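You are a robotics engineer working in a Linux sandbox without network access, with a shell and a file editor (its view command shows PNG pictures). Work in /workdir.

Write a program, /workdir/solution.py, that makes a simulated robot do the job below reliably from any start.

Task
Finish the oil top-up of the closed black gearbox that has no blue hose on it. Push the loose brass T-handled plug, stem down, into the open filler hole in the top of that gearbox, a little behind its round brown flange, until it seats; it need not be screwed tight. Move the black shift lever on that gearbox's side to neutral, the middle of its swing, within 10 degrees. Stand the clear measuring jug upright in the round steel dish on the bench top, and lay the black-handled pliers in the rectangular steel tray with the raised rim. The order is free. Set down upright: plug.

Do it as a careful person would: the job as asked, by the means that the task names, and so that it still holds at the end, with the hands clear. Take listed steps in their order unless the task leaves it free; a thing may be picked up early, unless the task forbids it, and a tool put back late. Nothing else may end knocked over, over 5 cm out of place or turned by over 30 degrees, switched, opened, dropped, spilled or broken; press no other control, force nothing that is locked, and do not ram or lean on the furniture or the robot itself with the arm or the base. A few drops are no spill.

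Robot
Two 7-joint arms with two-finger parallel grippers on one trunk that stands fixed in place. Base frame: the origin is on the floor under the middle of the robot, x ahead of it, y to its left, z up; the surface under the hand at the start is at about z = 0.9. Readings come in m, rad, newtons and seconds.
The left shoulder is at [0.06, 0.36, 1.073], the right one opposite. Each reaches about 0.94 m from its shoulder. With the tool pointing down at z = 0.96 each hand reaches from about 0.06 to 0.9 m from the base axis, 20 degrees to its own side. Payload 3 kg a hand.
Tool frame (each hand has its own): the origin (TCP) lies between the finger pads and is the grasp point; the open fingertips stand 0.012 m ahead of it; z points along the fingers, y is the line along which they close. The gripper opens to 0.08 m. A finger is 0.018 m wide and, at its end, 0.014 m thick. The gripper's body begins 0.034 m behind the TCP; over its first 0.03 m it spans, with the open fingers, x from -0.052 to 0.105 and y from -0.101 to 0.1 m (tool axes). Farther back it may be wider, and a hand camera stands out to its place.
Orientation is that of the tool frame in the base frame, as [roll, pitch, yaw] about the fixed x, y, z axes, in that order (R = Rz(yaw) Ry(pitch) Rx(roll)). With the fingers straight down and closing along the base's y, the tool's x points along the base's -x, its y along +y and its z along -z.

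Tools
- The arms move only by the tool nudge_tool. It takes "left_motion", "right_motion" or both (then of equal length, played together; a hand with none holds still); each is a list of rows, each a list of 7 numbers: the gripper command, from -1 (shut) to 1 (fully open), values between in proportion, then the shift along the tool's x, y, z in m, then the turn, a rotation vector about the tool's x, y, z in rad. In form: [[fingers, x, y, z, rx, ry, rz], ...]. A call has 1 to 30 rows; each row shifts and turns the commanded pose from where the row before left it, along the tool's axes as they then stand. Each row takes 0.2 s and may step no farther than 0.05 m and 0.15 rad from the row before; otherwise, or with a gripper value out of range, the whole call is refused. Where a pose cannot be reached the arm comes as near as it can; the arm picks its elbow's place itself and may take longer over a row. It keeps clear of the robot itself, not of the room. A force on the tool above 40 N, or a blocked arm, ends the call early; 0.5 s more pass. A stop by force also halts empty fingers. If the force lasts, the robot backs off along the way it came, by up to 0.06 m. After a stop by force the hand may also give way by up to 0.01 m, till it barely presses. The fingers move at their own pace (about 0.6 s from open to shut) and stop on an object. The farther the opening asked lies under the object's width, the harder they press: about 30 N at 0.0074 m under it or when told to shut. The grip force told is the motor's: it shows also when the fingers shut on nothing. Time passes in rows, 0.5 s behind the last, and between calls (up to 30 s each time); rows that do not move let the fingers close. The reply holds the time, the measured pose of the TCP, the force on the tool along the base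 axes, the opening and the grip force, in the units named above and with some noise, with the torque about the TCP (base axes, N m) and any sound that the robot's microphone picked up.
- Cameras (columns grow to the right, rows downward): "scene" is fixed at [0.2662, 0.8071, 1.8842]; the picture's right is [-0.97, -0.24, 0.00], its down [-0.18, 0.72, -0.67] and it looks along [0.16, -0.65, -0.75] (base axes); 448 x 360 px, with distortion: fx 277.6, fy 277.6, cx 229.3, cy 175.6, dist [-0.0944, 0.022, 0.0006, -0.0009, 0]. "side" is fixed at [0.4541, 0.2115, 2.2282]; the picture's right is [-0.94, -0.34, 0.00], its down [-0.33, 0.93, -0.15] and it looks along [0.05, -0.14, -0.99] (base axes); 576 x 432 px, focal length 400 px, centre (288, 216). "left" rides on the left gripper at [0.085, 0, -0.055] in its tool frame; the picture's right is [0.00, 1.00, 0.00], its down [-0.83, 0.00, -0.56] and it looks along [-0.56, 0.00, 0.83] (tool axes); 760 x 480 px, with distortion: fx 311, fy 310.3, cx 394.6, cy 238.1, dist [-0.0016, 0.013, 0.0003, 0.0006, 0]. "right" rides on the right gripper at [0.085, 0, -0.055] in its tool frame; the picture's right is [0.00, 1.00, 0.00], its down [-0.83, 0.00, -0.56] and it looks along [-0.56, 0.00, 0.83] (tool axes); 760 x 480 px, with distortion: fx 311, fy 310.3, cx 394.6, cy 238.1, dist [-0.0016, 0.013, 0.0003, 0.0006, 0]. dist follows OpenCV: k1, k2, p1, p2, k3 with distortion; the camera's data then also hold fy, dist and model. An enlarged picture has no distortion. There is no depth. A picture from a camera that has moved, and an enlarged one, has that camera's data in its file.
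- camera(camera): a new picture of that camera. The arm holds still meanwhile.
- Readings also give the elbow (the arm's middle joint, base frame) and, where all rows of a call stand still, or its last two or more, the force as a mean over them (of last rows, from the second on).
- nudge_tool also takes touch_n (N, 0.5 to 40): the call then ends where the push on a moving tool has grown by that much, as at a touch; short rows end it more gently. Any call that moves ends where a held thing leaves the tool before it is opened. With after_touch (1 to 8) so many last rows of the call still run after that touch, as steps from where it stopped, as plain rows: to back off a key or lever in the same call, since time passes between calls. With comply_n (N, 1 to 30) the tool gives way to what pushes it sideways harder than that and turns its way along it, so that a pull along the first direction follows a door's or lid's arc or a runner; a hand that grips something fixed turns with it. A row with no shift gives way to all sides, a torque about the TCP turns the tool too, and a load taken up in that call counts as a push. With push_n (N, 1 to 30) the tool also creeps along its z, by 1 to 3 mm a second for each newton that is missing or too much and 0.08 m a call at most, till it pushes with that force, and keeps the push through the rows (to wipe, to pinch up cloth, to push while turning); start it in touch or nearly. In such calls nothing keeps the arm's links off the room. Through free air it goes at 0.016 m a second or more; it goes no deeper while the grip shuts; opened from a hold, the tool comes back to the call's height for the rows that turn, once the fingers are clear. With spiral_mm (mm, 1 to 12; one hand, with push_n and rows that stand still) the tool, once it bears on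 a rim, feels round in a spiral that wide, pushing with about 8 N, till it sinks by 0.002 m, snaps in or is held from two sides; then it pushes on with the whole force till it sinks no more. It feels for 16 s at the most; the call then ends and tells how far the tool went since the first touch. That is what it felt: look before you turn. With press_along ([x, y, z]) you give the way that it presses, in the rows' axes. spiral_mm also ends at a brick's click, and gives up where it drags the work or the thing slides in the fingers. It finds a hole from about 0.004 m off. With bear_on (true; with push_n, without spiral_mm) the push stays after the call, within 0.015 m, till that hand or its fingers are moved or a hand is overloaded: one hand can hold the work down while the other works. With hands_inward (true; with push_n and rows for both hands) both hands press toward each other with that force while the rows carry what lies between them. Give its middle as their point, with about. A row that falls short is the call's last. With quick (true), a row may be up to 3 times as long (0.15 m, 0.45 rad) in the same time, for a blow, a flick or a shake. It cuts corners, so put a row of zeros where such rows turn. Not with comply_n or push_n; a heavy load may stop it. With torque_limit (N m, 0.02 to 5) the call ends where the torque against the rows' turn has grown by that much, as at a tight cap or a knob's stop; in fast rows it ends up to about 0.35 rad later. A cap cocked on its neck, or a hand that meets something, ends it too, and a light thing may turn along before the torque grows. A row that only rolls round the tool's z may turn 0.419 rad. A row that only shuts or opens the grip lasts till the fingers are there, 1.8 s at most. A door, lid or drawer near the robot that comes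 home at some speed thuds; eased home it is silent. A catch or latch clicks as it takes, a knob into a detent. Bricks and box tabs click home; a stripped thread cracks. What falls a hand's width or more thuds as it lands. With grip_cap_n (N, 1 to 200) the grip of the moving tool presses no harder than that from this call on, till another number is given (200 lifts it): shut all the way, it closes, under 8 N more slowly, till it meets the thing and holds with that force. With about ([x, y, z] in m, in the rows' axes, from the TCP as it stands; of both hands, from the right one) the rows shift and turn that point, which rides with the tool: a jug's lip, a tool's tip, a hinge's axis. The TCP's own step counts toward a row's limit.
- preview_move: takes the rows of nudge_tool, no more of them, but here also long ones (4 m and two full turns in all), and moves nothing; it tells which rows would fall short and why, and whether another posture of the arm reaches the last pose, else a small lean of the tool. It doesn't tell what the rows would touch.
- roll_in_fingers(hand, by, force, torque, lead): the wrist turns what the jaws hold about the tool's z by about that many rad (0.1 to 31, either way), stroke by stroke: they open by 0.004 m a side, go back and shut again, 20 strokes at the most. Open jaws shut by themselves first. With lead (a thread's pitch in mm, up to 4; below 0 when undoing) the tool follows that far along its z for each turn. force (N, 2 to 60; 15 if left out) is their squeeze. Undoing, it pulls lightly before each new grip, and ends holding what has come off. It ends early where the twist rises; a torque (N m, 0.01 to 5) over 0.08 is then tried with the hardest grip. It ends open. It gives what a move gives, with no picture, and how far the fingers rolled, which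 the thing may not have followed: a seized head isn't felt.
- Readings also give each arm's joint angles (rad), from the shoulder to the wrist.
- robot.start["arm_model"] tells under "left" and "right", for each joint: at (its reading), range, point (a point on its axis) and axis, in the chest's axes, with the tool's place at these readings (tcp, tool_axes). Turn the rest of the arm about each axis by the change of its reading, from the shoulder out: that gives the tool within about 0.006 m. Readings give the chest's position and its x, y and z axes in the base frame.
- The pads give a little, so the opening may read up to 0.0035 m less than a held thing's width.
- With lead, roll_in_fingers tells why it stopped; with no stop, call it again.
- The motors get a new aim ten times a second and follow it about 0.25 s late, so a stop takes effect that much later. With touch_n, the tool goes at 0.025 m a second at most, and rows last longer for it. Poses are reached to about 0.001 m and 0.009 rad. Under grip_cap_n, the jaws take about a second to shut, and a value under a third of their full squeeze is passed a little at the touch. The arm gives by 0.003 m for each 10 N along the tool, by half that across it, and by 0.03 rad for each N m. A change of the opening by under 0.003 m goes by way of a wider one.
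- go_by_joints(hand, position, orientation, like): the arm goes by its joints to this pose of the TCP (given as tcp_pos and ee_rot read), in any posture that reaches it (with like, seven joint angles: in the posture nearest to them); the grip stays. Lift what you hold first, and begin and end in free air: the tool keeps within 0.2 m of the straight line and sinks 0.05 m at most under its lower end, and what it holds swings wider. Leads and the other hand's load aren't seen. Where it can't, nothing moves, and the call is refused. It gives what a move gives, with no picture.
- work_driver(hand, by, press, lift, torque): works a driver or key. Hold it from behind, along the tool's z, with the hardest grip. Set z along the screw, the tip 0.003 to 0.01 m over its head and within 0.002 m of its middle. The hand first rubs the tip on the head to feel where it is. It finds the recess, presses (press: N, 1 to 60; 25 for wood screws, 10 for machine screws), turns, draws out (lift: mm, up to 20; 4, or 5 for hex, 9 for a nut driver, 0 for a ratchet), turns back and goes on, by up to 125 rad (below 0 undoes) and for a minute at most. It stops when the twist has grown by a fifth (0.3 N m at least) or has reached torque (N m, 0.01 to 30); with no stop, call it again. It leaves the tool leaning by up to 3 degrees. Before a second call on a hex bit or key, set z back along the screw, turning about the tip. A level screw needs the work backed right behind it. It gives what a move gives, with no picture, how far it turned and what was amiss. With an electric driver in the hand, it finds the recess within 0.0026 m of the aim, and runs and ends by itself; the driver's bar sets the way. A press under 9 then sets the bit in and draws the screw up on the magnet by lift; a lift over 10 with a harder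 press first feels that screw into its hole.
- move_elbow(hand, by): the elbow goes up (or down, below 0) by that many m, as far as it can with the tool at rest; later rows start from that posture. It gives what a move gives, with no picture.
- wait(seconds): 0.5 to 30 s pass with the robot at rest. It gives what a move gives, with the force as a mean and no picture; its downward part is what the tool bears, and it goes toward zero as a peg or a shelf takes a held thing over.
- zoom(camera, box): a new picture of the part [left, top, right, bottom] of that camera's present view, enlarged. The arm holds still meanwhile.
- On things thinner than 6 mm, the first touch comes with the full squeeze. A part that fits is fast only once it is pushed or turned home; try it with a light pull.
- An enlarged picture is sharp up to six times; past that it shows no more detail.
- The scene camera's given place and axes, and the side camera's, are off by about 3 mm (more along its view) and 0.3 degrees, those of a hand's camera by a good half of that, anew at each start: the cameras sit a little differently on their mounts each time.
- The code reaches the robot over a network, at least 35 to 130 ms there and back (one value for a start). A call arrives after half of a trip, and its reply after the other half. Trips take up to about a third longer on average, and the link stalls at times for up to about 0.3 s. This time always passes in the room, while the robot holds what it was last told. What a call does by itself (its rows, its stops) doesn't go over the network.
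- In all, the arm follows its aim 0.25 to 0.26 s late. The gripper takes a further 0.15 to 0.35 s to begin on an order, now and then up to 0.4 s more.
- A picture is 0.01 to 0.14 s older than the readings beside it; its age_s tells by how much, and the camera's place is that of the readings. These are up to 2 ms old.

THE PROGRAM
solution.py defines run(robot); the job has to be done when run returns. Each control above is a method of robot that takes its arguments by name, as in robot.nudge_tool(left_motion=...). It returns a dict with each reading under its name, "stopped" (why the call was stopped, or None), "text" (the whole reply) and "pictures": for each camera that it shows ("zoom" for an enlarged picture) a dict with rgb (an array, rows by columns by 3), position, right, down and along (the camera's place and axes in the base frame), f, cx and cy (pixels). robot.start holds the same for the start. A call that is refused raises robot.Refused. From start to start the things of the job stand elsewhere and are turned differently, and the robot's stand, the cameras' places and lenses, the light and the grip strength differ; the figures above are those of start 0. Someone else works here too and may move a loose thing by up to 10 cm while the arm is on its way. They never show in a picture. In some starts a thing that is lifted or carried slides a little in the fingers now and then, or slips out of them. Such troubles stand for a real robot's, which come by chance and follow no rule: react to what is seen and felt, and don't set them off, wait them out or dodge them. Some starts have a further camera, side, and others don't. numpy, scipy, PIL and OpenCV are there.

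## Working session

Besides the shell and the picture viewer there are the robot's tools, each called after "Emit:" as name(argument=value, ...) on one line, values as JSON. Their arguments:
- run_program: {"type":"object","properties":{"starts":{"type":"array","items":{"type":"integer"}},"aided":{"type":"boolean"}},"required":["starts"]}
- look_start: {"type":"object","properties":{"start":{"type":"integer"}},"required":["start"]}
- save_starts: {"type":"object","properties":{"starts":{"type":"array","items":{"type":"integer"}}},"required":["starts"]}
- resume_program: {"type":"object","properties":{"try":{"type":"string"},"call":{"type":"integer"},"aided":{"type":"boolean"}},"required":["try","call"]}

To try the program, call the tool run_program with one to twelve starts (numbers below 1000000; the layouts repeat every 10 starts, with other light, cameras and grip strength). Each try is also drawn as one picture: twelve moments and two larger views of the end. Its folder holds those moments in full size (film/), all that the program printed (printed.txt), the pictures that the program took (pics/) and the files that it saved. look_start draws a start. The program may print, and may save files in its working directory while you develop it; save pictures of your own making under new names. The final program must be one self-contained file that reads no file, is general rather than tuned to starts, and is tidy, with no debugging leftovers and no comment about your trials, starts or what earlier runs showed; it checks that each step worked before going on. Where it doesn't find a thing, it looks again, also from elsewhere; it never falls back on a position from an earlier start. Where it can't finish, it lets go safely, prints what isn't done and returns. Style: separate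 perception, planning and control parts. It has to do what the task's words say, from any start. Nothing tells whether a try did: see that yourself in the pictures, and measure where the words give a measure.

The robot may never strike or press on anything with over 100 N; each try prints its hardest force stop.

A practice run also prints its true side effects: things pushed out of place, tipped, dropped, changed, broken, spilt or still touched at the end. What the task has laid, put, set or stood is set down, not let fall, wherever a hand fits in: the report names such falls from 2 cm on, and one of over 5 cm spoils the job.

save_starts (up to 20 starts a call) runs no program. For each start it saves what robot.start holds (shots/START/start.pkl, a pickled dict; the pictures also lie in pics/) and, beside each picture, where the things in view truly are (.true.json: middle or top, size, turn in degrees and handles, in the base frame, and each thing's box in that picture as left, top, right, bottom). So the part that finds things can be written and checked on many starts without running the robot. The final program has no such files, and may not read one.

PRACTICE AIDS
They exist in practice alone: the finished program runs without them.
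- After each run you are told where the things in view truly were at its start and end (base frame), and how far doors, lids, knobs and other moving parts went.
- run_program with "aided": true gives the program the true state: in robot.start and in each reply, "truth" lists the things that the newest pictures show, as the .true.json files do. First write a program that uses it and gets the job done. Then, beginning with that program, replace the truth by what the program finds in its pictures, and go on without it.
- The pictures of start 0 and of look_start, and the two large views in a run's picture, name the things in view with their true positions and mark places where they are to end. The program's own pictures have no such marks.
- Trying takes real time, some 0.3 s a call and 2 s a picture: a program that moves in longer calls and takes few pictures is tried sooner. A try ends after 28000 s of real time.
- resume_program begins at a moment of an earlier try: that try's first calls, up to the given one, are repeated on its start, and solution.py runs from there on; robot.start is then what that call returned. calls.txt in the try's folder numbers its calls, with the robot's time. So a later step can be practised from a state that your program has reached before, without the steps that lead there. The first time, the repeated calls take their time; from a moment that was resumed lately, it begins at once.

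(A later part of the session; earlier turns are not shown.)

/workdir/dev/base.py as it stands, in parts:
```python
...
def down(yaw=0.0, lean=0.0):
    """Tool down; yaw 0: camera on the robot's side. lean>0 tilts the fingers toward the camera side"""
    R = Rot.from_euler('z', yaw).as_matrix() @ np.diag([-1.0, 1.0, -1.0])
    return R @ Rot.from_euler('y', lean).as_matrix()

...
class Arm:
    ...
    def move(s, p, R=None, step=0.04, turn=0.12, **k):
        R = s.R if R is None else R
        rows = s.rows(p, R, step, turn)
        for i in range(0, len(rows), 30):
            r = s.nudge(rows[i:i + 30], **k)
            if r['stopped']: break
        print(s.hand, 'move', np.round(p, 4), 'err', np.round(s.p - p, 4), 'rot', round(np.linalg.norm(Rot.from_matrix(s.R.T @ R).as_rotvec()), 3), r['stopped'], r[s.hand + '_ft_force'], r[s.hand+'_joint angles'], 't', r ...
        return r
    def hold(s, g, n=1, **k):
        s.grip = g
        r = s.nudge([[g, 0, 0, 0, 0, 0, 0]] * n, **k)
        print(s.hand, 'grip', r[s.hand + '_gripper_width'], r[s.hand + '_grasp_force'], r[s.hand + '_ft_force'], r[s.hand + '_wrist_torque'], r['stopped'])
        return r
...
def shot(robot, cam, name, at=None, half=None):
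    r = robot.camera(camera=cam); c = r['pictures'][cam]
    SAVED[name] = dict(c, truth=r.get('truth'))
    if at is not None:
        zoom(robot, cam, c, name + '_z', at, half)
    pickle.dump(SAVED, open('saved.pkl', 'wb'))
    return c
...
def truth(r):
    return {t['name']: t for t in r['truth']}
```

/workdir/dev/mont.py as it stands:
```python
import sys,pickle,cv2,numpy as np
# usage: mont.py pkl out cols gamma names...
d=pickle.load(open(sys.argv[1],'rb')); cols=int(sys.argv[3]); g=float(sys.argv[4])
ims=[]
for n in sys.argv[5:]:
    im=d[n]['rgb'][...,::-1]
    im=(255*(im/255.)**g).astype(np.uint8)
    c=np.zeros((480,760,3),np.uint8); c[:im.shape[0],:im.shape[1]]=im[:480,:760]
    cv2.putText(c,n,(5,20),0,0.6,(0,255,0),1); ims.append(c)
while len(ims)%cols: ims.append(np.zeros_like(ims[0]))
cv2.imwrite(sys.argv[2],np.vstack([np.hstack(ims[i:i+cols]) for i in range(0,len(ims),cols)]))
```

Emit:
run_program(starts=[0], aided=true)

```text
start 0: the program ran to its end; ended at 60 s after 47 calls; force stops 1, the hardest at 40 N; side effects: none; picture: runs/003_start0/film.png
truly, at the start (base frame, m): oil filler plug middle [0.44, 0.15, 0.918], turned -90.0 degrees; bolted gearbox middle [0.686, 0.03, 1.065], turned 90.0 degrees; bolted shift lever middle [0.615, -0.068, 1.171], turned to 31.9 degrees (shut -32.0, open 32.0); measuring jug middle [0.402, -0.18, 0.972], turned -129.0 degrees; parts dish top [0.611, -0.368, 0.914], turned -177.0 degrees; circlip pliers middle [0.572, 0.369, 0.905], turned -90.0 degrees; drying tray top [0.4, 0.416, 0.901], turned 94.0 degrees; inner mounting bolt middle [0.7, -0.157, 1.148], turned to 0.0 degrees (shut 0.0, open 14283.0); bolted output coupling middle [0.52, 0.01, 1.112], turned to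 0.0 degrees (shut 0.0, open 360.0); bolt shank middle [0.7, -0.12, 1.148], slid to 0.0 (shut 0.0, open 0.063); bolt shank middle [0.7, 0.206, 1.149], slid to 0.0 (shut 0.0, open 0.042); outer mounting bolt middle [0.7, 0.233, 1.149], turned to 0.0 degrees (shut 0.0, open 9474.0)
truly, at the end (base frame, m): oil filler plug middle [0.44, 0.15, 0.918], turned -90.0 degrees; bolted gearbox middle [0.686, 0.03, 1.065], turned 90.0 degrees; bolted shift lever middle [0.615, -0.068, 1.171], turned to 31.9 degrees (shut -32.0, open 32.0); measuring jug middle [0.402, -0.18, 0.972], turned -129.0 degrees; parts dish top [0.611, -0.368, 0.914], turned -177.0 degrees; circlip pliers middle [0.572, 0.369, 0.905], turned -90.0 degrees; drying tray top [0.4, 0.416, 0.901], turned 94.0 degrees; steel parts dish middle [0.611, -0.368, 0.921], turned -177.0 degrees; bolt shank middle [0.7, -0.12, 1.148], slid to 0.0 (shut 0.0, open 0.063); steel tongs middle [0.415, -0.486, 0.908], turned -90.0 degrees; bolted output coupling middle [0.52, 0.009, 1.112], turned to -0.3 degrees (shut 0.0, open 360.0); heater dial middle [0.505, -0.618, 0.936], turned to 0.0 degrees (shut 0.0, open 90.0); outer mounting bolt middle [0.7, 0.233, 1.149], turned to 0.0 degrees (shut 0.0, open 9474.0); drying tray middle [0.4, 0.416, 0.909], turned 94.0 degrees; bolt shank middle [0.7, 0.206, 1.149], slid to 0.0 (shut 0.0, open 0.042); bolted input shaft middle [0.846, 0.01, 1.112], turned to -0.0 degrees (shut 0.0, open 360.0)
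truly, parts that move: bolted shift lever turns from -32 (shut) to 32 (open) degrees: 31.9 at the start, 31.9 to 31.9 on the way, 31.9 at the end; inner mounting bolt turns from 0 (shut) to 14283 (open) degrees: 0 at the start, 0 to 0 on the way, 0 at the end; bolted output coupling turns from 0 (shut) to 360 (open) degrees: 0 at the start, -0.3 to 0 on the way, -0.3 at the end; bolt shank slides from 0 (shut) to 63 (open) mm: 0 at the start, 0 to 0 on the way, 0 at the end; bolt shank slides from 0 (shut) to 42 (open) mm: 0 at the start, 0 to 0 on the way, 0 at the end; outer mounting bolt turns from 0 (shut) to 9474 (open) degrees: 0 at the start, 0 to 0 on the way, 0 at the end; bolted input shaft turns from 0 (shut) to 360 (open) degrees: 0 at the start, 0 to 0 on the way, -0 at the end; pliers handle turns from 0 (shut) to 14 (open) degrees: -0 at the start, -0 to -0 on the way, -0 at the end
, 3.026, -0.85, 0.602, 0.534] t 23.6
zoom pliers1_z [321, 164, 466, 308] (479, 760, 3) 1031.7 383.7 246.3 ['zoom']
left move [0.4091 0.416  1.21  ] err [ 0.      0.003  -0.0017] rot 0.012 None [-0.3, -1.1, 0.0] [0.745, -0.436, -0.705, 2.002, -0.222, 1.97, 0.115] t 26.3
zoom tray0_z [291, 134, 494, 337] (479, 760, 3) 732.0 385.0 245.7 ['zoom']
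left move [0.4    0.6104 1.0731] err [ 0.0001  0.0002 -0.    ] rot 0.002 None [-1.0, -0.9, 1.3] [0.869, -1.262, -1.216, 2.229, -0.71, 1.632, -1.513] t 30.0
zoom tray1_z [287, 132, 500, 345] (479, 760, 3) 698.0 382.5 238.6 ['zoom']
left move [0.35 0.35 1.3 ] err [-0.0011  0.0008  0.0003] rot 0.008 None [0.2, -0.3, 0.2] [0.464, -0.806, -0.234, 2.155, -0.169, 1.778, 0.271] t 33.6
right move [ 0.45 -0.3   1.3 ] err [ 0.     -0.0013  0.0006] rot 0.006 None [0.4, 0.0, 0.1] [0.525, -0.487, -0.267, 1.946, -0.124, 1.672, -1.297] t 37.0
right move [ 0.611  -0.2216  1.2416] err [ 0.001  -0.001   0.0009] rot 0.011 None [-0.6, -0.6, 1.0] [0.609, -0.049, -0.595, 1.815, 0.785, 1.403, -1.705] t 39.0
zoom lever2_z [347, 188, 447, 287] (479, 760, 3) 1500.9 368.4 242.3 ['zoom']
right move [ 0.611  -0.0604  1.3079] err [-0.0013 -0.0099 -0.0043] rot 0.06 None [-0.3, -0.7, 1.0] [0.749, 0.658, -0.4, 0.508, -0.086, 2.152, -1.204] t 42.0
zoom lever3_z [335, 185, 450, 300] (479, 760, 3) 1292.7 388.6 221.1 ['zoom']
right move [ 0.45 -0.3   1.3 ] err [0.0032 0.0009 0.0002] rot 0.007 None [-0.9, -0.1, -0.6] [0.916, -0.559, -0.52, 1.936, -0.269, 1.7, -1.148] t 45.4
right move [ 0.4413 -0.4205  1.0753] err [-0.0019  0.0005  0.0007] rot 0.004 None [0.3, 0.4, -0.2] [0.354, -0.819, -0.593, 2.808, -0.391, 0.712, -0.202] t 48.4
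zoom dish1_z [328, 172, 459, 304] (479, 760, 3) 1125.5 384.0 239.8 ['zoom']
right move [ 0.4  -0.3   1.25] err [ 0.0008 -0.0022 -0.0001] rot 0.006 None [0.1, 0.2, 0.3] [0.424, -0.663, -0.173, 2.218, -0.106, 1.583, 0.283] t 51.1
right move [ 0.4299 -0.18    1.2103] err [ 0.001   0.0012 -0.0005] rot 0.004 None [0.1, 0.5, -0.2] [0.496, -0.12, -0.138, 1.82, 0.185, 1.958, 0.387] t 52.8
zoom jug1_z [289, 134, 497, 341] (479, 760, 3) 717.8 383.8 240.9 ['zoom']
right move [ 0.45 -0.35  1.25] err [-0.0018  0.0001 -0.0005] rot 0.006 None [0.2, 0.4, -0.2] [0.709, -0.62, -0.48, 2.124, -0.276, 1.576, -1.894] t 58.3
right move [ 0.5783 -0.3231  1.1172] err [-0.0014  0.0005  0.001 ] rot 0.003 None [0.3, 0.0, -0.1] [0.768, 0.258, -0.925, 1.703, 0.461, 1.78, -2.674] t 60.1
zoom jug2_z [298, 142, 489, 332] (479, 760, 3) 782.3 382.9 242.3 ['zoom']
```

```bash
cd /workdir; grep move runs/003_start0/printed.txt | head -10; python3 dev/mont.py runs/003_start0/saved.pkl v/a.png 2 0.6 hole2_z hole3_z hole4_z lever2_z lever3_z plug1_z;python3 dev/mont.py runs/003_start0/saved.pkl v/b.png 2 0.8 plug2_z pliers1_z tray0_z dish1_z jug1_z jug2_z
```

```text
right move [ 0.35 -0.4   1.4 ] err [-0.0003 -0.0005 -0.0015] rot 0.004 None [0.3, -0.2, -0.2] [0.098, -0.627, -0.122, 1.782, -0.075, 1.981, -0.033] t 1.8
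left move [0.617  0.1507 1.2717] err [ 0.0001 -0.0003 -0.0014] rot 0.002 None [0.8, 0.2, -0.6] [0.408, 0.017, -0.232, 1.641, 0.606, 1.401, -1.475] t 5.3
left move [0.617  0.2969 1.2594] err [-0.0002  0.0005  0.0011] rot 0.005 None [-0.6, -1.0, -0.2] [0.222, 0.012, -0.393, 1.71, 0.838, 1.6, -1.801] t 6.9
left move [0.617  0.0408 1.3025] err [ 0.      0.0154 -0.0036] rot 0.07 None [0.2, -0.2, 0.3] [0.635, 0.674, -0.175, 0.454, -0.108, 2.131, -1.129] t 9.9
left move [0.4  0.3  1.35] err [ 0.0007 -0.0024  0.    ] rot 0.005 None [0.0, -0.4, -0.4] [0.7, -0.595, -0.309, 1.876, -0.182, 1.834, -1.18] t 12.9
left move [0.44   0.3146 1.0145] err [0.0002 0.0009 0.0022] rot 0.001 None [0.6, -0.2, 0.7] [0.866, -0.675, -0.998, 2.695, 0.126, 0.869, -1.665] t 15.2
left move [0.44   0.1214 1.028 ] err [ 0.0001  0.018  -0.0015] rot 0.109 stopped in row 10 (left hand): the force on the tool passed its limit at 40 N (the readings are from after the stop); the commanded pose is now the measured one [-0.5, 0.3, -0.8] [0.846, -0.138, -0.194, 2.323, -0.358, 1.222, -0.73] t 18.1
left move [0.4 0.3 1.2] err [ 0.0017 -0.0009  0.0011] rot 0.006 None [0.5, -0.4, 0.2] [0.48, -0.688, -0.22, 2.354, -0.143, 1.47, 0.323] t 21.7
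left move [0.4059 0.369  1.0341] err [-0.001  -0.0019  0.0024] rot 0.008 None [-0.1, -0.9, 0.3] [0.407, -0.96, -0.6, 3.026, -0.85, 0.602, 0.534] t 23.6
left move [0.4091 0.416  1.21  ] err [ 0.      0.003  -0.0017] rot 0.012 None [-0.3, -1.1, 0.0] [0.745, -0.436, -0.705, 2.002, -0.222, 1.97, 0.115] t 26.3
```

View /workdir/v/a.png

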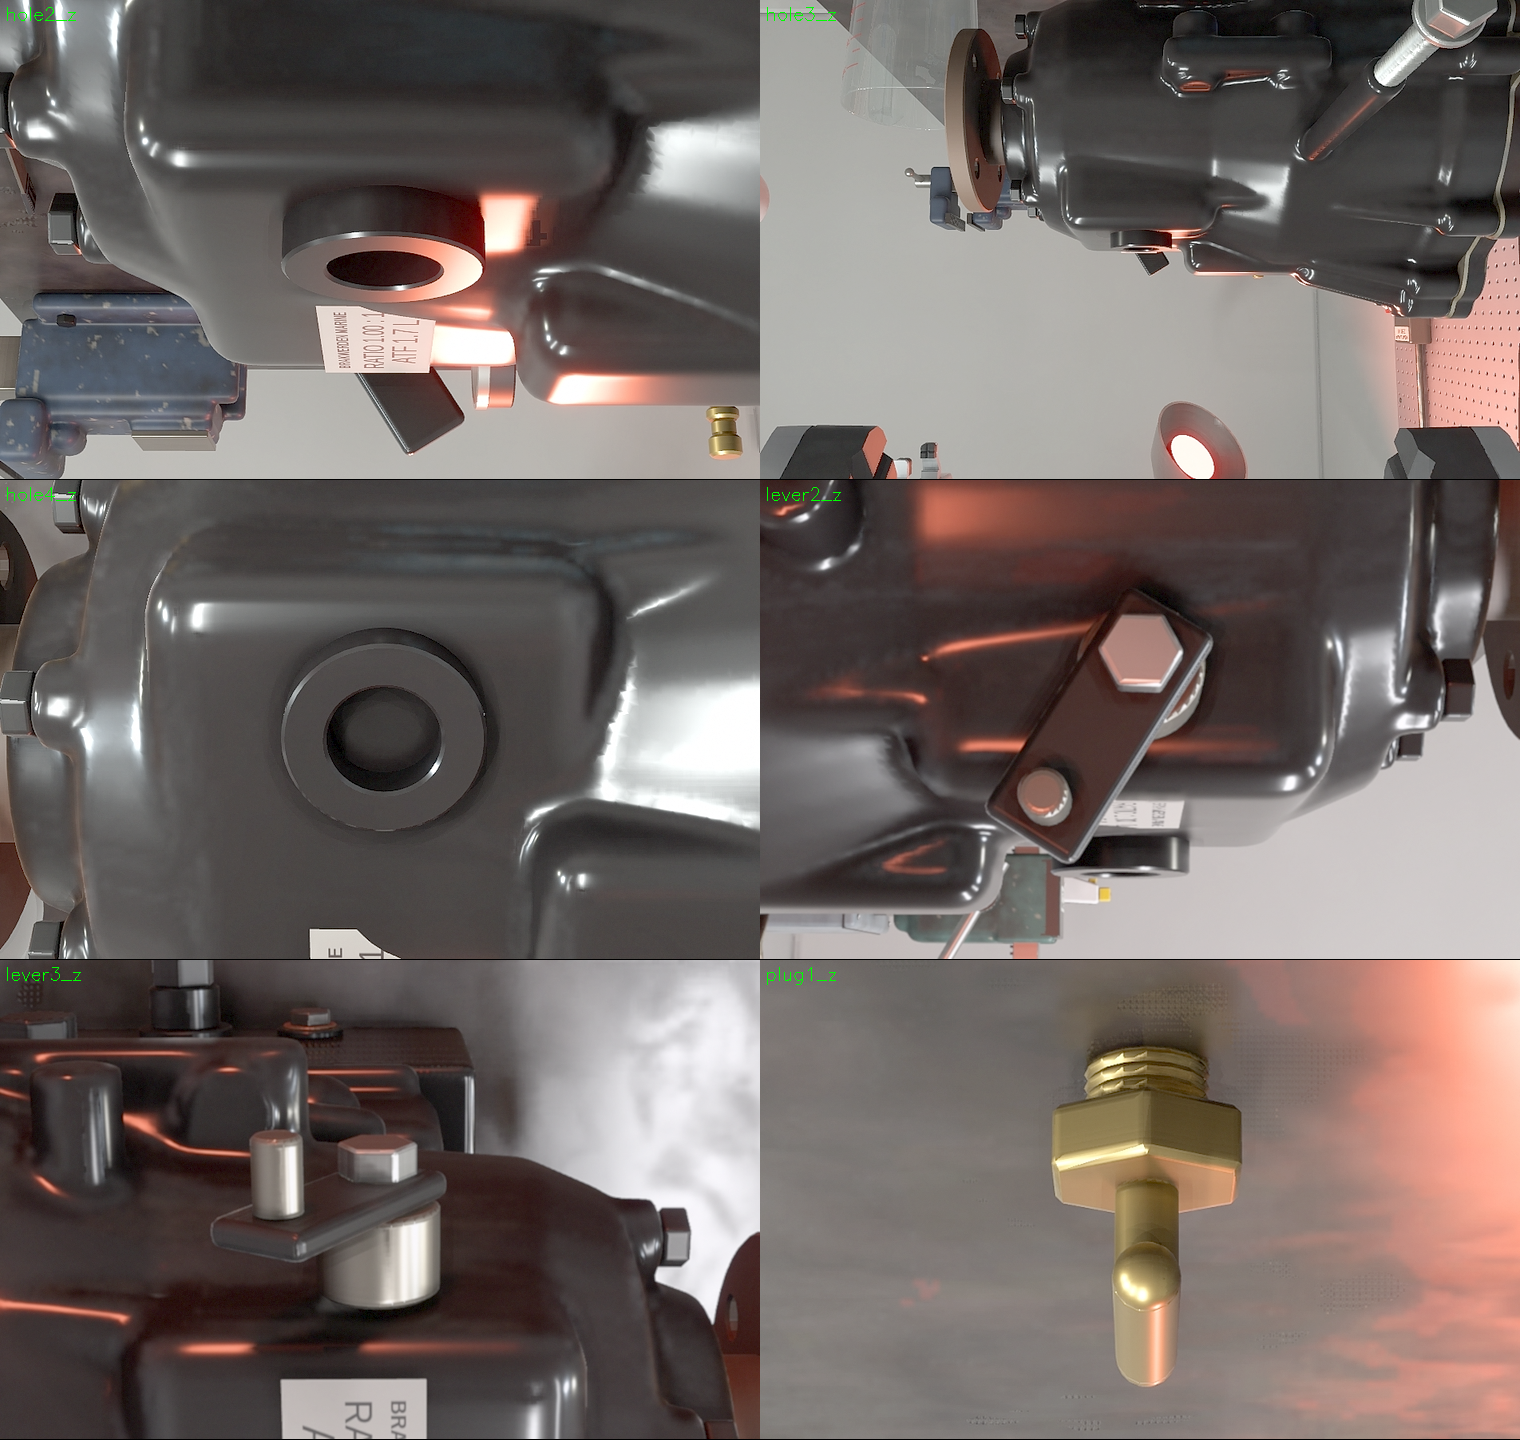

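View /workdir/v/b.png

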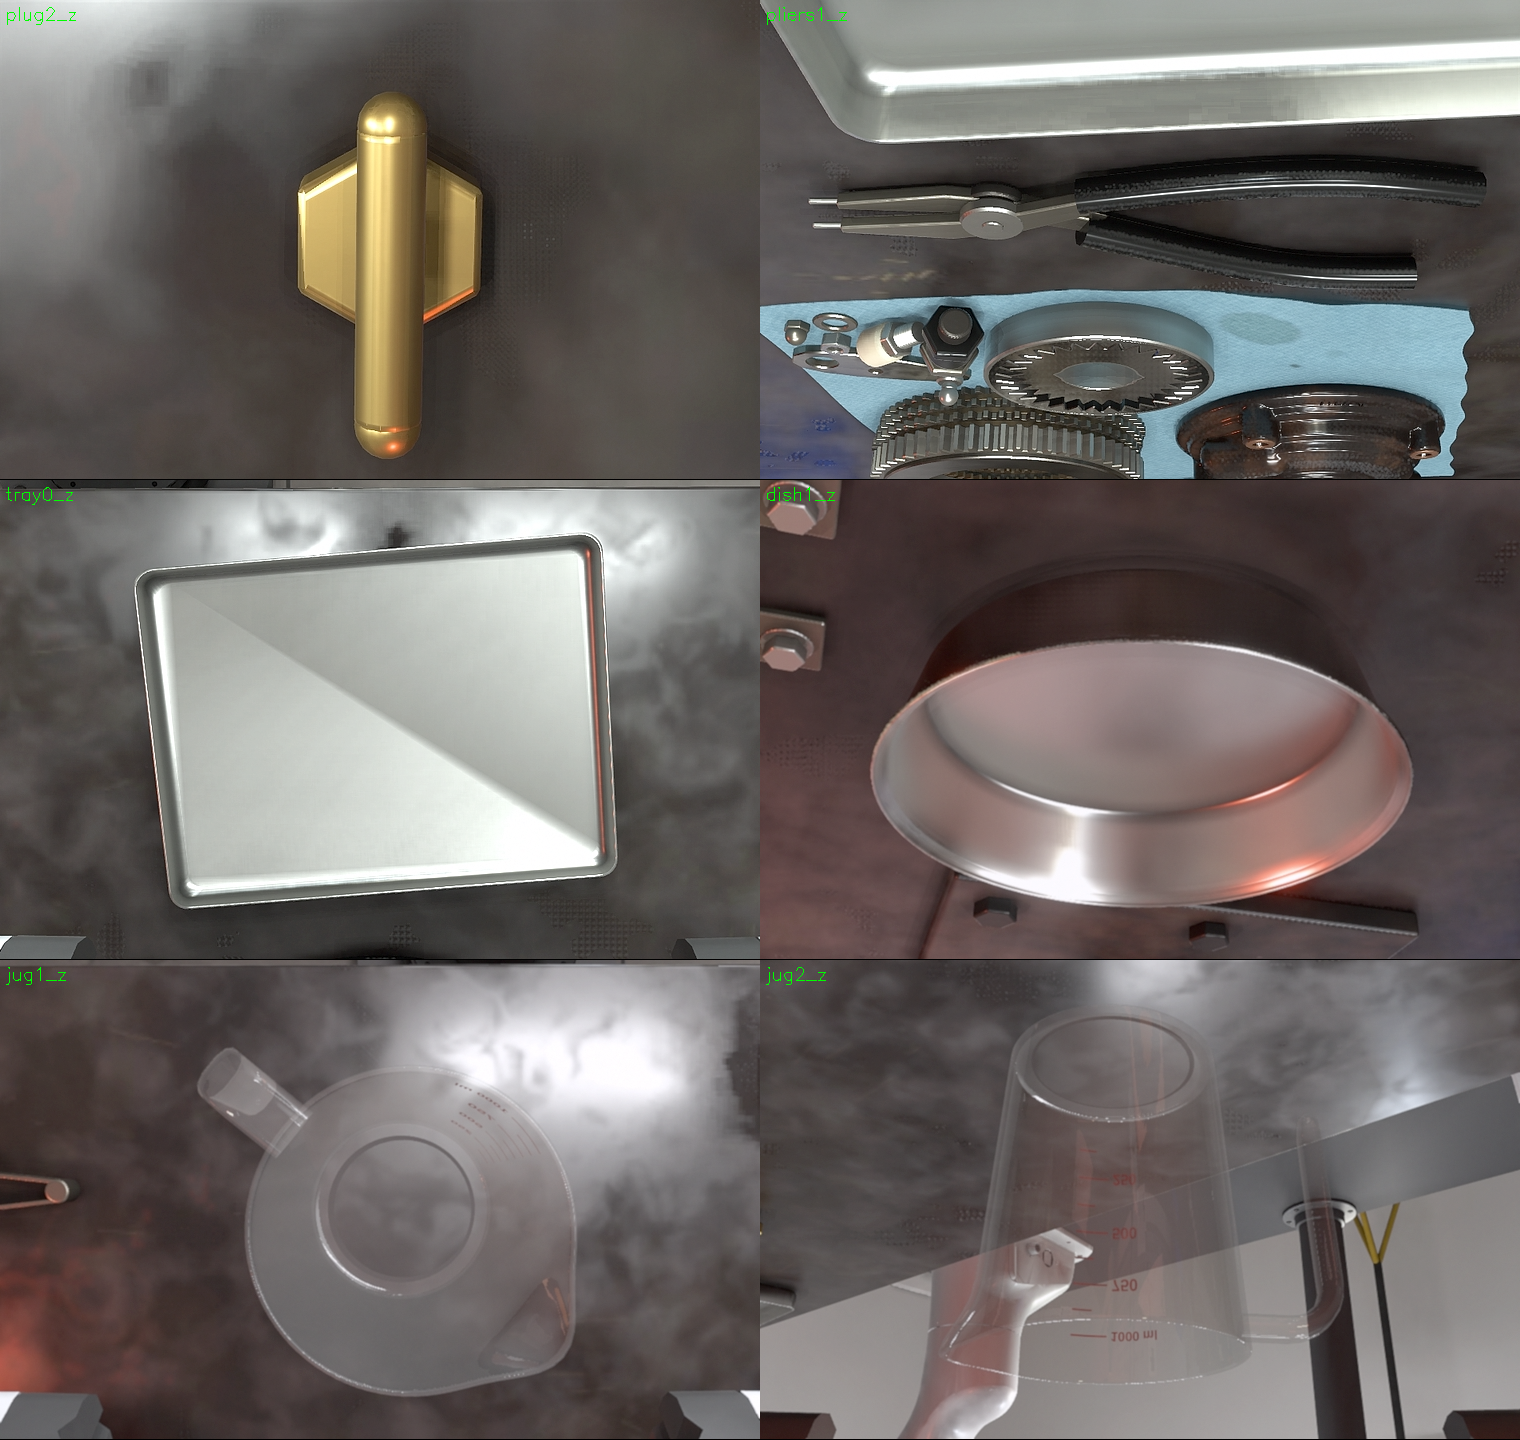

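```bash
cd /workdir; cat > dev/m1.py <<'E'
import pickle,numpy as np
np.set_printoptions(precision=4,suppress=True)
D=pickle.load(open('runs/002_start0/saved.pkl','rb')); D.update(pickle.load(open('runs/003_start0/saved.pkl','rb')))
print({k:v for k,v in D['hole0_z'].items() if k!='rgb'}); print({k:v for k,v in D['hole0'].items() if k not in('rgb','truth')})
def ray(n,u,v):
    c=D[n]; d=c['along']+c['right']*(u-c['cx'])/c['f']+c['down']*(v-c['cy'])/c['f']; return c['position'],d/np.linalg.norm(d)
def tri(*obs):
    A=np.zeros((3,3));b=np.zeros(3)
    for o in obs:
        p,d=ray(*o);M=np.eye(3)-np.outer(d,d);A+=M;b+=M@p
    X=np.linalg.solve(A,b)
    return X,[round(1e3*np.linalg.norm(np.cross(X-ray(*o)[0],ray(*o)[1])),1) for o in obs]
def pl(n,u,v,ax,val):
    p,d=ray(n,u,v);return p+d*(val-p[ax])/d[ax]
if __name__=='__main__':
    H=tri(('hole0_z',377,257),('hole2_z',385,268),('hole4_z',384,260));print('hole',H)
    z=H[0][2]
    for u,v in[(282,258),(486,258),(327,259),(441,259)]:print(pl('hole4_z',u,v,2,z))
    print('plate',tri(('hole0_z',176,184),('hole2_z',316,306),('hole4_z',310,449)))
    print('pin tip',tri(('lever0_z',316,275),('lever2_z',280,316),('lever3_z',276,177)))
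    print('bolt top',tri(('lever0_z',383,224),('lever2_z',380,168),('lever3_z',377,184)))
    for u,v in [(370,108),(453,158),(308,380),(226,325),(380,168),(284,316)]:print('lever',pl('lever2_z',u,v,1,-0.068))
    print('lever3',tri(('lever2_z',226,325),('lever3_z',211,264)),tri(('lever2_z',308,380),('lever3_z',298,283)))
    for u,v in [(298,300),(298,283),(380,350),(440,320),(323,320)]:print('l3',pl('lever3_z',u,v,2,1.2 if v<310 else 1.17))
    print('plug side')
    for u,v in [(324,125),(449,125),(293,150),(482,150),(293,205),(482,205),(356,250),(419,250),(386,370),(324,105)]:print(pl('plug1_z',u,v,1,0.15))
    print('plug top')
    for u,v in [(390,91),(388,459),(357,270),(424,270)]:print(pl('plug2_z',u,v,2,0.9335))
    print('dish')
    for u,v in [(112,293),(653,295),(380,160),(380,426)]:print(pl('dish1_z',u,v,2,0.942))
    for u,v in [(168,245),(597,245),(380,53),(380,446)]:print(pl('dish0_z',u,v,2,0.942))
    for u,v in [(216,225),(551,225),(380,380)]:print(pl('dish0_z',u,v,2,0.914))
    print('jug')
    for u,v in [(247,268),(412,108),(412,434),(565,395),(275,195),(308,160),(197,120),(235,87)]:print(pl('jug1_z',u,v,2,1.045))
    for u,v in [(316,248),(487,248),(402,163),(402,335)]:print(pl('jug1_z',u,v,2,0.902))
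    print('tray')
    for u,v in [(137,150),(168,400),(170,88),(570,55),(605,100),(617,370),(590,398),(200,427)]:print(pl('tray0_z',u,v,2,0.918))
E
python3 dev/m1.py
```

```text
{'position': array([0.4782, 0.0473, 1.3939]), 'right': array([-0.0002,  1.    ,  0.0017]), 'down': array([ 0.8272, -0.0008,  0.5619]), 'along': array([ 0.5619,  0.0015, -0.8272]), 'f': 1188.5, 'cx': 382.4, 'cy': 241.9, 'age_s': 0.025, 'box': [331, 175, 457, 300]}
{'position': array([0.4775, 0.0469, 1.3946]), 'right': array([0.0001, 1.    , 0.0009]), 'down': array([ 0.8269, -0.0005,  0.5623]), 'along': array([ 0.5623,  0.0007, -0.8269]), 'f': 311.0, 'cx': 394.6, 'cy': 238.1, 'fy': 310.3, 'dist': array([-0.0016,  0.013 ,  0.0003,  0.0006,  0.    ]), 'model': 'radial', 'age_s': 0.045}
hole (array([0.6174, 0.0463, 1.1939]), [np.float64(0.4), np.float64(0.4), np.float64(0.5)])
[0.6003 0.0462 1.1939]
[0.6337 0.0464 1.1939]
[0.6077 0.0461 1.1939]
[0.6264 0.0462 1.1939]
plate (array([0.6039, 0.0056, 1.1872]), [np.float64(0.4), np.float64(0.4), np.float64(0.4)])
pin tip (array([ 0.6269, -0.0882,  1.1897]), [np.float64(0.3), np.float64(0.2), np.float64(0.1)])
bolt top (array([ 0.6115, -0.0808,  1.1647]), [np.float64(1.0), np.float64(0.6), np.float64(0.6)])
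lever [ 0.6134 -0.068   1.1506]
lever [ 0.599  -0.068   1.1594]
lever [ 0.6235 -0.068   1.1979]
lever [ 0.6375 -0.068   1.1887]
lever [ 0.6116 -0.068   1.1612]
lever [ 0.6277 -0.068   1.1871]
lever3 (array([ 0.6372, -0.0742,  1.1894]), [np.float64(0.3), np.float64(0.3)]) (array([ 0.6232, -0.0739,  1.1984]), [np.float64(0.0), np.float64(0.0)])
l3 [ 0.6231 -0.0718  1.2   ]
l3 [ 0.6231 -0.0744  1.2   ]
l3 [ 0.6111 -0.0527  1.17  ]
l3 [ 0.6006 -0.0582  1.17  ]
l3 [ 0.621  -0.0582  1.17  ]
plug side
[0.4326 0.15   0.9023]
[0.4485 0.15   0.9023]
[0.4287 0.15   0.9057]
[0.4527 0.15   0.9057]
[0.4288 0.15   0.9131]
[0.4526 0.15   0.9131]
[0.4367 0.15   0.9191]
[0.4446 0.15   0.9191]
[0.4405 0.15   0.9346]
[0.4326 0.15   0.8995]
plug top
[0.4403 0.1715 0.9335]
[0.4406 0.1274 0.9335]
[0.4368 0.1506 0.9335]
[0.4445 0.1507 0.9335]
dish
[ 0.6155 -0.442   0.942 ]
[ 0.5728 -0.3039  0.942 ]
[ 0.5374 -0.3908  0.942 ]
[ 0.678 -0.348  0.942]
[ 0.6013 -0.4415  0.942 ]
[ 0.6006 -0.2938  0.942 ]
[ 0.535  -0.3688  0.942 ]
[ 0.6836 -0.3683  0.942 ]
[ 0.6049 -0.4299  0.914 ]
[ 0.6043 -0.3047  0.914 ]
[ 0.6716 -0.3684  0.914 ]
jug
[ 0.4083 -0.2276  1.045 ]
[ 0.3514 -0.1687  1.045 ]
[ 0.4685 -0.1684  1.045 ]
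[ 0.4542 -0.1132  1.045 ]
[ 0.3822 -0.2174  1.045 ]
[ 0.3698 -0.2056  1.045 ]
[ 0.3557 -0.2449  1.045 ]
[ 0.3441 -0.2313  1.045 ]
[ 0.409  -0.2161  0.902 ]
[ 0.4089 -0.1208  0.902 ]
[ 0.3618 -0.1683  0.902 ]
[ 0.4577 -0.1681  0.902 ]
tray
[0.3507 0.2908 0.918 ]
[0.483 0.302 0.918]
[0.3195 0.3089 0.918 ]
[0.3042 0.5122 0.918 ]
[0.3267 0.5305 0.918 ]
[0.4674 0.5406 0.918 ]
[0.4826 0.5267 0.918 ]
[0.4979 0.3187 0.918 ]
```

```bash
cd /workdir; cat > dev/e3.py <<'E'
def G(w): return float(np.clip(w / 0.04 - 1, -1, 1))
def show(robot, cam, *names):
    T = truth(robot.camera(camera=cam))
    for n in names:
        print('   TRUE', {k: v for k, v in T.get(n, {}).items() if k in ('name', 'centre', 'yaw', 'tilt', 'now', 'foot_top_z')})
def snd(r): print('   ', [l for l in r['text'].split('\n') if not l.startswith(('left_', 'right_', 'chest', 't:', 'left j', 'right j'))])
def run(robot):
    T = truth(robot.start)
    L, Rr = Arm(robot, 'left'), Arm(robot, 'right')
    piv = np.array(T['bolted shift lever']['pivot']); hole = piv + [0.006, 0.101, 0.028]
    plug = np.array(T['oil filler plug']['centre'])
    L.move([0.36, 0.35, 1.35])
    # lever
    Rr.grip = G(0.07)
    p = piv + [0, -0.022, 0.029]
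    Rr.move(p + [0, 0, 0.07], down(np.pi / 2))
    snd(Rr.move(p, touch_n=6))
    for w in (0.05, 0.04, 0.03, 0.024):
        snd(Rr.hold(G(w), grip_cap_n=15)); show(robot, 'right', 'bolted shift lever')
    snd(Rr.hold(-1, 3)); shot(robot, 'right', 'lev_in', p, 0.03); show(robot, 'right', 'bolted shift lever')
    snd(Rr.hold(G(0.05), grip_cap_n=200))
    Rr.move(p + [0, 0, 0.07]); show(robot, 'right', 'bolted shift lever')
    Rr.move([0.42, -0.3, 1.3], down())
    # plug
    L.grip = G(0.04)
    p = np.array([plug[0], plug[1], 0.931])
    L.move(p + [0, 0.03, 0.15], down(-np.pi / 2)); L.move(p + [0, 0, 0.04]); L.move(p, touch_n=4)
    shot(robot, 'left', 'plug_pre', p, 0.03)
    snd(L.hold(-1)); L.move(p + [0, 0, 0.03], step=0.01); shot(robot, 'left', 'plug_in', L.p, 0.03); show(robot, 'left', 'oil filler plug')
    L.move([p[0] - 0.02, p[1] + 0.02, 1.28]); h = hole + [0, 0, 0.031]
    L.move(h + [0, 0, 0.04]); L.move(h + [0, 0, 0.012], step=0.01); shot(robot, 'left', 'plug_over', hole + [0, 0, 0.02], 0.035); show(robot, 'left', 'oil filler plug')
    snd(L.move(h + [0, 0, -0.015], step=0.003, touch_n=4)); show(robot, 'left', 'oil filler plug')
    snd(L.hold(-1, 5, push_n=20)); print(L.p); show(robot, 'left', 'oil filler plug')
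    shot(robot, 'left', 'plug_seat', hole + [0, 0, 0.01], 0.035)
    snd(L.move(L.p + [0, 0, 0.004], step=0.001, touch_n=5)); show(robot, 'left', 'oil filler plug')
    snd(L.move(h + [0, 0, -0.015], step=0.003, touch_n=15)); show(robot, 'left', 'oil filler plug')
    L.hold(G(0.04)); L.move(h + [0, 0, 0.07]); shot(robot, 'left', 'plug_end', hole + [0, 0, 0.01], 0.035); show(robot, 'left', 'oil filler plug')
    # pliers
    pl = np.array(T['circlip pliers']['centre']); tr = np.array(T['drying tray']['top']); ty = np.radians(T['drying tray']['yaw'])
    p = np.array([pl[0] - 0.006, pl[1] - 0.018, 0.914])
    L.grip = G(0.045)
    L.move([0.5, p[1], 1.28]); L.move(p + [0, 0, 0.04]); snd(L.move(p, touch_n=4)); shot(robot, 'left', 'pl_pre')
    snd(L.hold(-1)); L.move(p + [0, 0, 0.06], step=0.01); shot(robot, 'left', 'pl_in'); show(robot, 'left', 'circlip pliers'); snd(L.hold(-1, 4))
    yaw = (ty % np.pi) - np.pi
    q = np.array([tr[0], tr[1], 0.93]) - 0.018 * down(yaw)[:, 0]
    L.move(q + [0, 0, 0.04], down(yaw), step=0.02); L.move(q); show(robot, 'left', 'circlip pliers'); snd(L.move(q - [0, 0, 0.03], step=0.004, touch_n=3))
    L.hold(G(0.045)); L.move(q + [0, 0, 0.15]); show(robot, 'left', 'circlip pliers')
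    # jug
    jy = np.radians(T['measuring jug']['yaw']); ax = np.array(T['measuring jug']['centre']) - 0.0145 * np.array([np.cos(jy), np.sin(jy), 0])
    best = min(((abs((jy + s * np.pi / 2 + np.pi / 2) % np.pi - np.pi / 2 - 0) * 0 + abs(((jy + s * np.pi / 2) + np.pi / 2 + np.pi) % (2 * np.pi) - np.pi), s) for s in (1, -1)))
    th = jy + best[1] * np.pi / 2; rad = np.array([np.cos(th), np.sin(th), 0]); yaw = (th + np.pi / 2 + np.pi) % (2 * np.pi) - np.pi
    R = Rot.from_rotvec(np.cross([0, 0, 1], rad) * 0.08).as_matrix() @ down(yaw)
    p = np.array([ax[0], ax[1], 1.030]) + rad * 0.0572
    Rr.grip = G(0.05)
    Rr.move(p + [0, 0, 0.06], R); snd(Rr.move(p, touch_n=3)); snd(Rr.hold(-1)); show(robot, 'right', 'measuring jug')
    Rr.move(p + [0, 0, 0.07], step=0.01); snd(Rr.hold(-1, 4)); shot(robot, 'right', 'jug_in'); show(robot, 'right', 'measuring jug')
    d = np.array(T['parts dish']['top']); q = np.array([d[0], d[1], 1.044]) + rad * 0.0572
    Rr.move(q + [0, 0, 0.055], step=0.02); shot(robot, 'right', 'jug_over'); show(robot, 'right', 'measuring jug')
    snd(Rr.move(q + [0, 0, -0.02], step=0.004, touch_n=3)); show(robot, 'right', 'measuring jug')
    Rr.hold(G(0.04)); Rr.move(q + [0, 0, 0.08], step=0.02); shot(robot, 'right', 'jug_end'); show(robot, 'right', 'measuring jug')
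E
cat dev/base.py dev/e3.py > solution.py
```

```text
(no output)
```

Emit:
run_program(starts=[0], aided=true)

```text
start 0: the program ran to its end; ended at 90 s after 83 calls; force stops 0; side effects: none; picture: runs/004_start0/film.png
truly, at the start (base frame, m): oil filler plug middle [0.44, 0.15, 0.918], turned -90.0 degrees; bolted gearbox middle [0.686, 0.03, 1.065], turned 90.0 degrees; bolted shift lever middle [0.615, -0.068, 1.171], turned to 31.9 degrees (shut -32.0, open 32.0); measuring jug middle [0.402, -0.18, 0.972], turned -129.0 degrees; parts dish top [0.611, -0.368, 0.914], turned -177.0 degrees; circlip pliers middle [0.572, 0.369, 0.905], turned -90.0 degrees; drying tray top [0.4, 0.416, 0.901], turned 94.0 degrees; inner mounting bolt middle [0.7, -0.157, 1.148], turned to 0.0 degrees (shut 0.0, open 14283.0); bolted output coupling middle [0.52, 0.01, 1.112], turned to 0.0 degrees (shut 0.0, open 360.0); bolt shank middle [0.7, -0.12, 1.148], slid to 0.0 (shut 0.0, open 0.063); bolt shank middle [0.7, 0.206, 1.149], slid to 0.0 (shut 0.0, open 0.042); outer mounting bolt middle [0.7, 0.233, 1.149], turned to 0.0 degrees (shut 0.0, open 9474.0)
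truly, at the end (base frame, m): oil filler plug middle [0.617, 0.046, 1.208], turned -92.0 degrees; bolted gearbox middle [0.686, 0.03, 1.065], turned 90.0 degrees; bolted shift lever middle [0.611, -0.068, 1.172], turned to 0.0 degrees (shut -32.0, open 32.0); measuring jug middle [0.375, -0.095, 0.972], turned -131.0 degrees; parts dish top [0.611, -0.368, 0.914], turned -177.0 degrees; circlip pliers middle [0.572, 0.369, 0.905], turned -90.0 degrees; drying tray top [0.401, 0.416, 0.901], turned 94.0 degrees; drying tray middle [0.401, 0.416, 0.909], turned 94.0 degrees; steel parts dish middle [0.611, -0.368, 0.921], turned -177.0 degrees; pliers handle middle [0.542, 0.388, 0.906], turned to -0.0 degrees (shut 0.0, open 14.0); bolt shank middle [0.7, -0.12, 1.148], slid to 0.0 (shut 0.0, open 0.063); neutral switch middle [0.639, 0.303, 0.91], turned -135.0 degrees; pump drive gear middle [0.661, 0.354, 0.907], turned -96.0 degrees; pump ring gear middle [0.666, 0.354, 0.907], turned -95.0 degrees; breather middle [0.642, 0.283, 0.907], turned 37.0 degrees; washer middle [0.64, 0.262, 0.901], turned -90.0 degrees
truly, parts that move: bolted shift lever turns from -32 (shut) to 32 (open) degrees: 31.9 at the start, 0 to 31.9 on the way, 0 at the end; inner mounting bolt turns from 0 (shut) to 14283 (open) degrees: 0 at the start, 0 to 0 on the way, 0 at the end; bolted output coupling turns from 0 (shut) to 360 (open) degrees: 0 at the start, 0 to 0 on the way, 0 at the end; bolt shank slides from 0 (shut) to 63 (open) mm: 0 at the start, 0 to 0 on the way, 0 at the end; bolt shank slides from 0 (shut) to 42 (open) mm: 0 at the start, 0 to 0 on the way, 0 at the end; outer mounting bolt turns from 0 (shut) to 9474 (open) degrees: 0 at the start, 0 to 0 on the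 way, 0 at the end; bolted input shaft turns from 0 (shut) to 360 (open) degrees: 0 at the start, 0 to 0 on the way, 0 at the end; pliers handle turns from 0 (shut) to 14 (open) degrees: -0 at the start, -0 to -0 on the way, -0 at the end
 (left hand): the force on the tool changed by as much as was asked; the commanded pose now lies on the row's line, as far along as the tool got [0.1, 0.0, 0.0] [0.25, -0.356, -0.41, 2.887, -0.262, 0.6, -1.421] t 65.8
    ["stopped in row 6 (left hand): the force on the tool changed by as much as was asked; the commanded pose now lies on the row's line, as far along as the tool got"]
left grip 0.0455 0.0 [0.2, 0.0, -0.8] [0.02, -0.05, 0.0] None
left move [0.4013 0.398  1.08  ] err [ 0.0007 -0.0004 -0.0013] rot 0.0 None [0.5, -0.1, -0.1] [0.237, -0.688, -0.309, 2.66, -0.222, 1.155, -1.415] t 68.6
   TRUE {'name': 'circlip pliers', 'centre': [0.572, 0.369, 0.905], 'yaw': -90.0, 'tilt': 0, 'foot_top_z': [0.898, 0.912]}
right move [ 0.4556 -0.2047  1.09  ] err [-0.0021  0.0019 -0.0001] rot 0.009 None [0.1, -0.1, 1.3] [0.262, -0.363, 0.086, 2.393, 0.103, 1.161, -0.595] t 70.8
right move [ 0.4556 -0.2047  1.03  ] err [ 0.0015 -0.0007  0.0002] rot 0.004 None [-0.9, -0.7, 0.7] [0.26, -0.29, 0.086, 2.487, 0.108, 0.997, -0.607] t 73.8
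    []
right grip 0.0002 20.5 [-0.1, -0.3, -0.6] [0.02, -0.01, 0.0] None
    []
   TRUE {'name': 'measuring jug', 'centre': [0.375, -0.095, 0.972], 'yaw': -131.0, 'tilt': 0, 'foot_top_z': [0.9, 1.045]}
right move [ 0.4556 -0.2047  1.1   ] err [-0.0004 -0.0006 -0.0006] rot 0.001 None [-0.6, 0.5, -0.5] [0.258, -0.37, 0.08, 2.375, 0.101, 1.185, -0.597] t 77.3
right grip 0.0002 20.7 [0.6, -1.2, -0.5] [-0.03, -0.02, -0.05] None
    []
   TRUE {'name': 'measuring jug', 'centre': [0.375, -0.095, 0.972], 'yaw': -131.0, 'tilt': 0, 'foot_top_z': [0.9, 1.045]}
right move [ 0.6555 -0.404   1.099 ] err [-0.0008 -0.0007 -0.0007] rot 0.002 None [-0.5, 0.7, 1.0] [0.054, 0.175, -0.154, 1.761, 0.07, 1.281, -1.009] t 82.4
   TRUE {'name': 'measuring jug', 'centre': [0.375, -0.095, 0.972], 'yaw': -131.0, 'tilt': 0, 'foot_top_z': [0.9, 1.045]}
right move [ 0.6555 -0.404   1.024 ] err [0.0014 0.0009 0.0007] rot 0.002 None [0.3, -0.6, 0.5] [0.051, 0.234, -0.145, 1.871, 0.082, 1.112, -1.019] t 87.0
    []
   TRUE {'name': 'measuring jug', 'centre': [0.375, -0.095, 0.972], 'yaw': -131.0, 'tilt': 0, 'foot_top_z': [0.9, 1.045]}
right grip 0.0399 0.0 [-0.7, 0.1, 0.4] [0.01, 0.02, -0.01] None
right move [ 0.6555 -0.404   1.124 ] err [-0.0007  0.0003 -0.0006] rot 0.0 None [0.1, -1.3, -0.5] [0.047, 0.162, -0.143, 1.712, 0.063, 1.34, -1.0] t 89.9
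   TRUE {'name': 'measuring jug', 'centre': [0.375, -0.095, 0.972], 'yaw': -131.0, 'tilt': 0, 'foot_top_z': [0.9, 1.045]}
```

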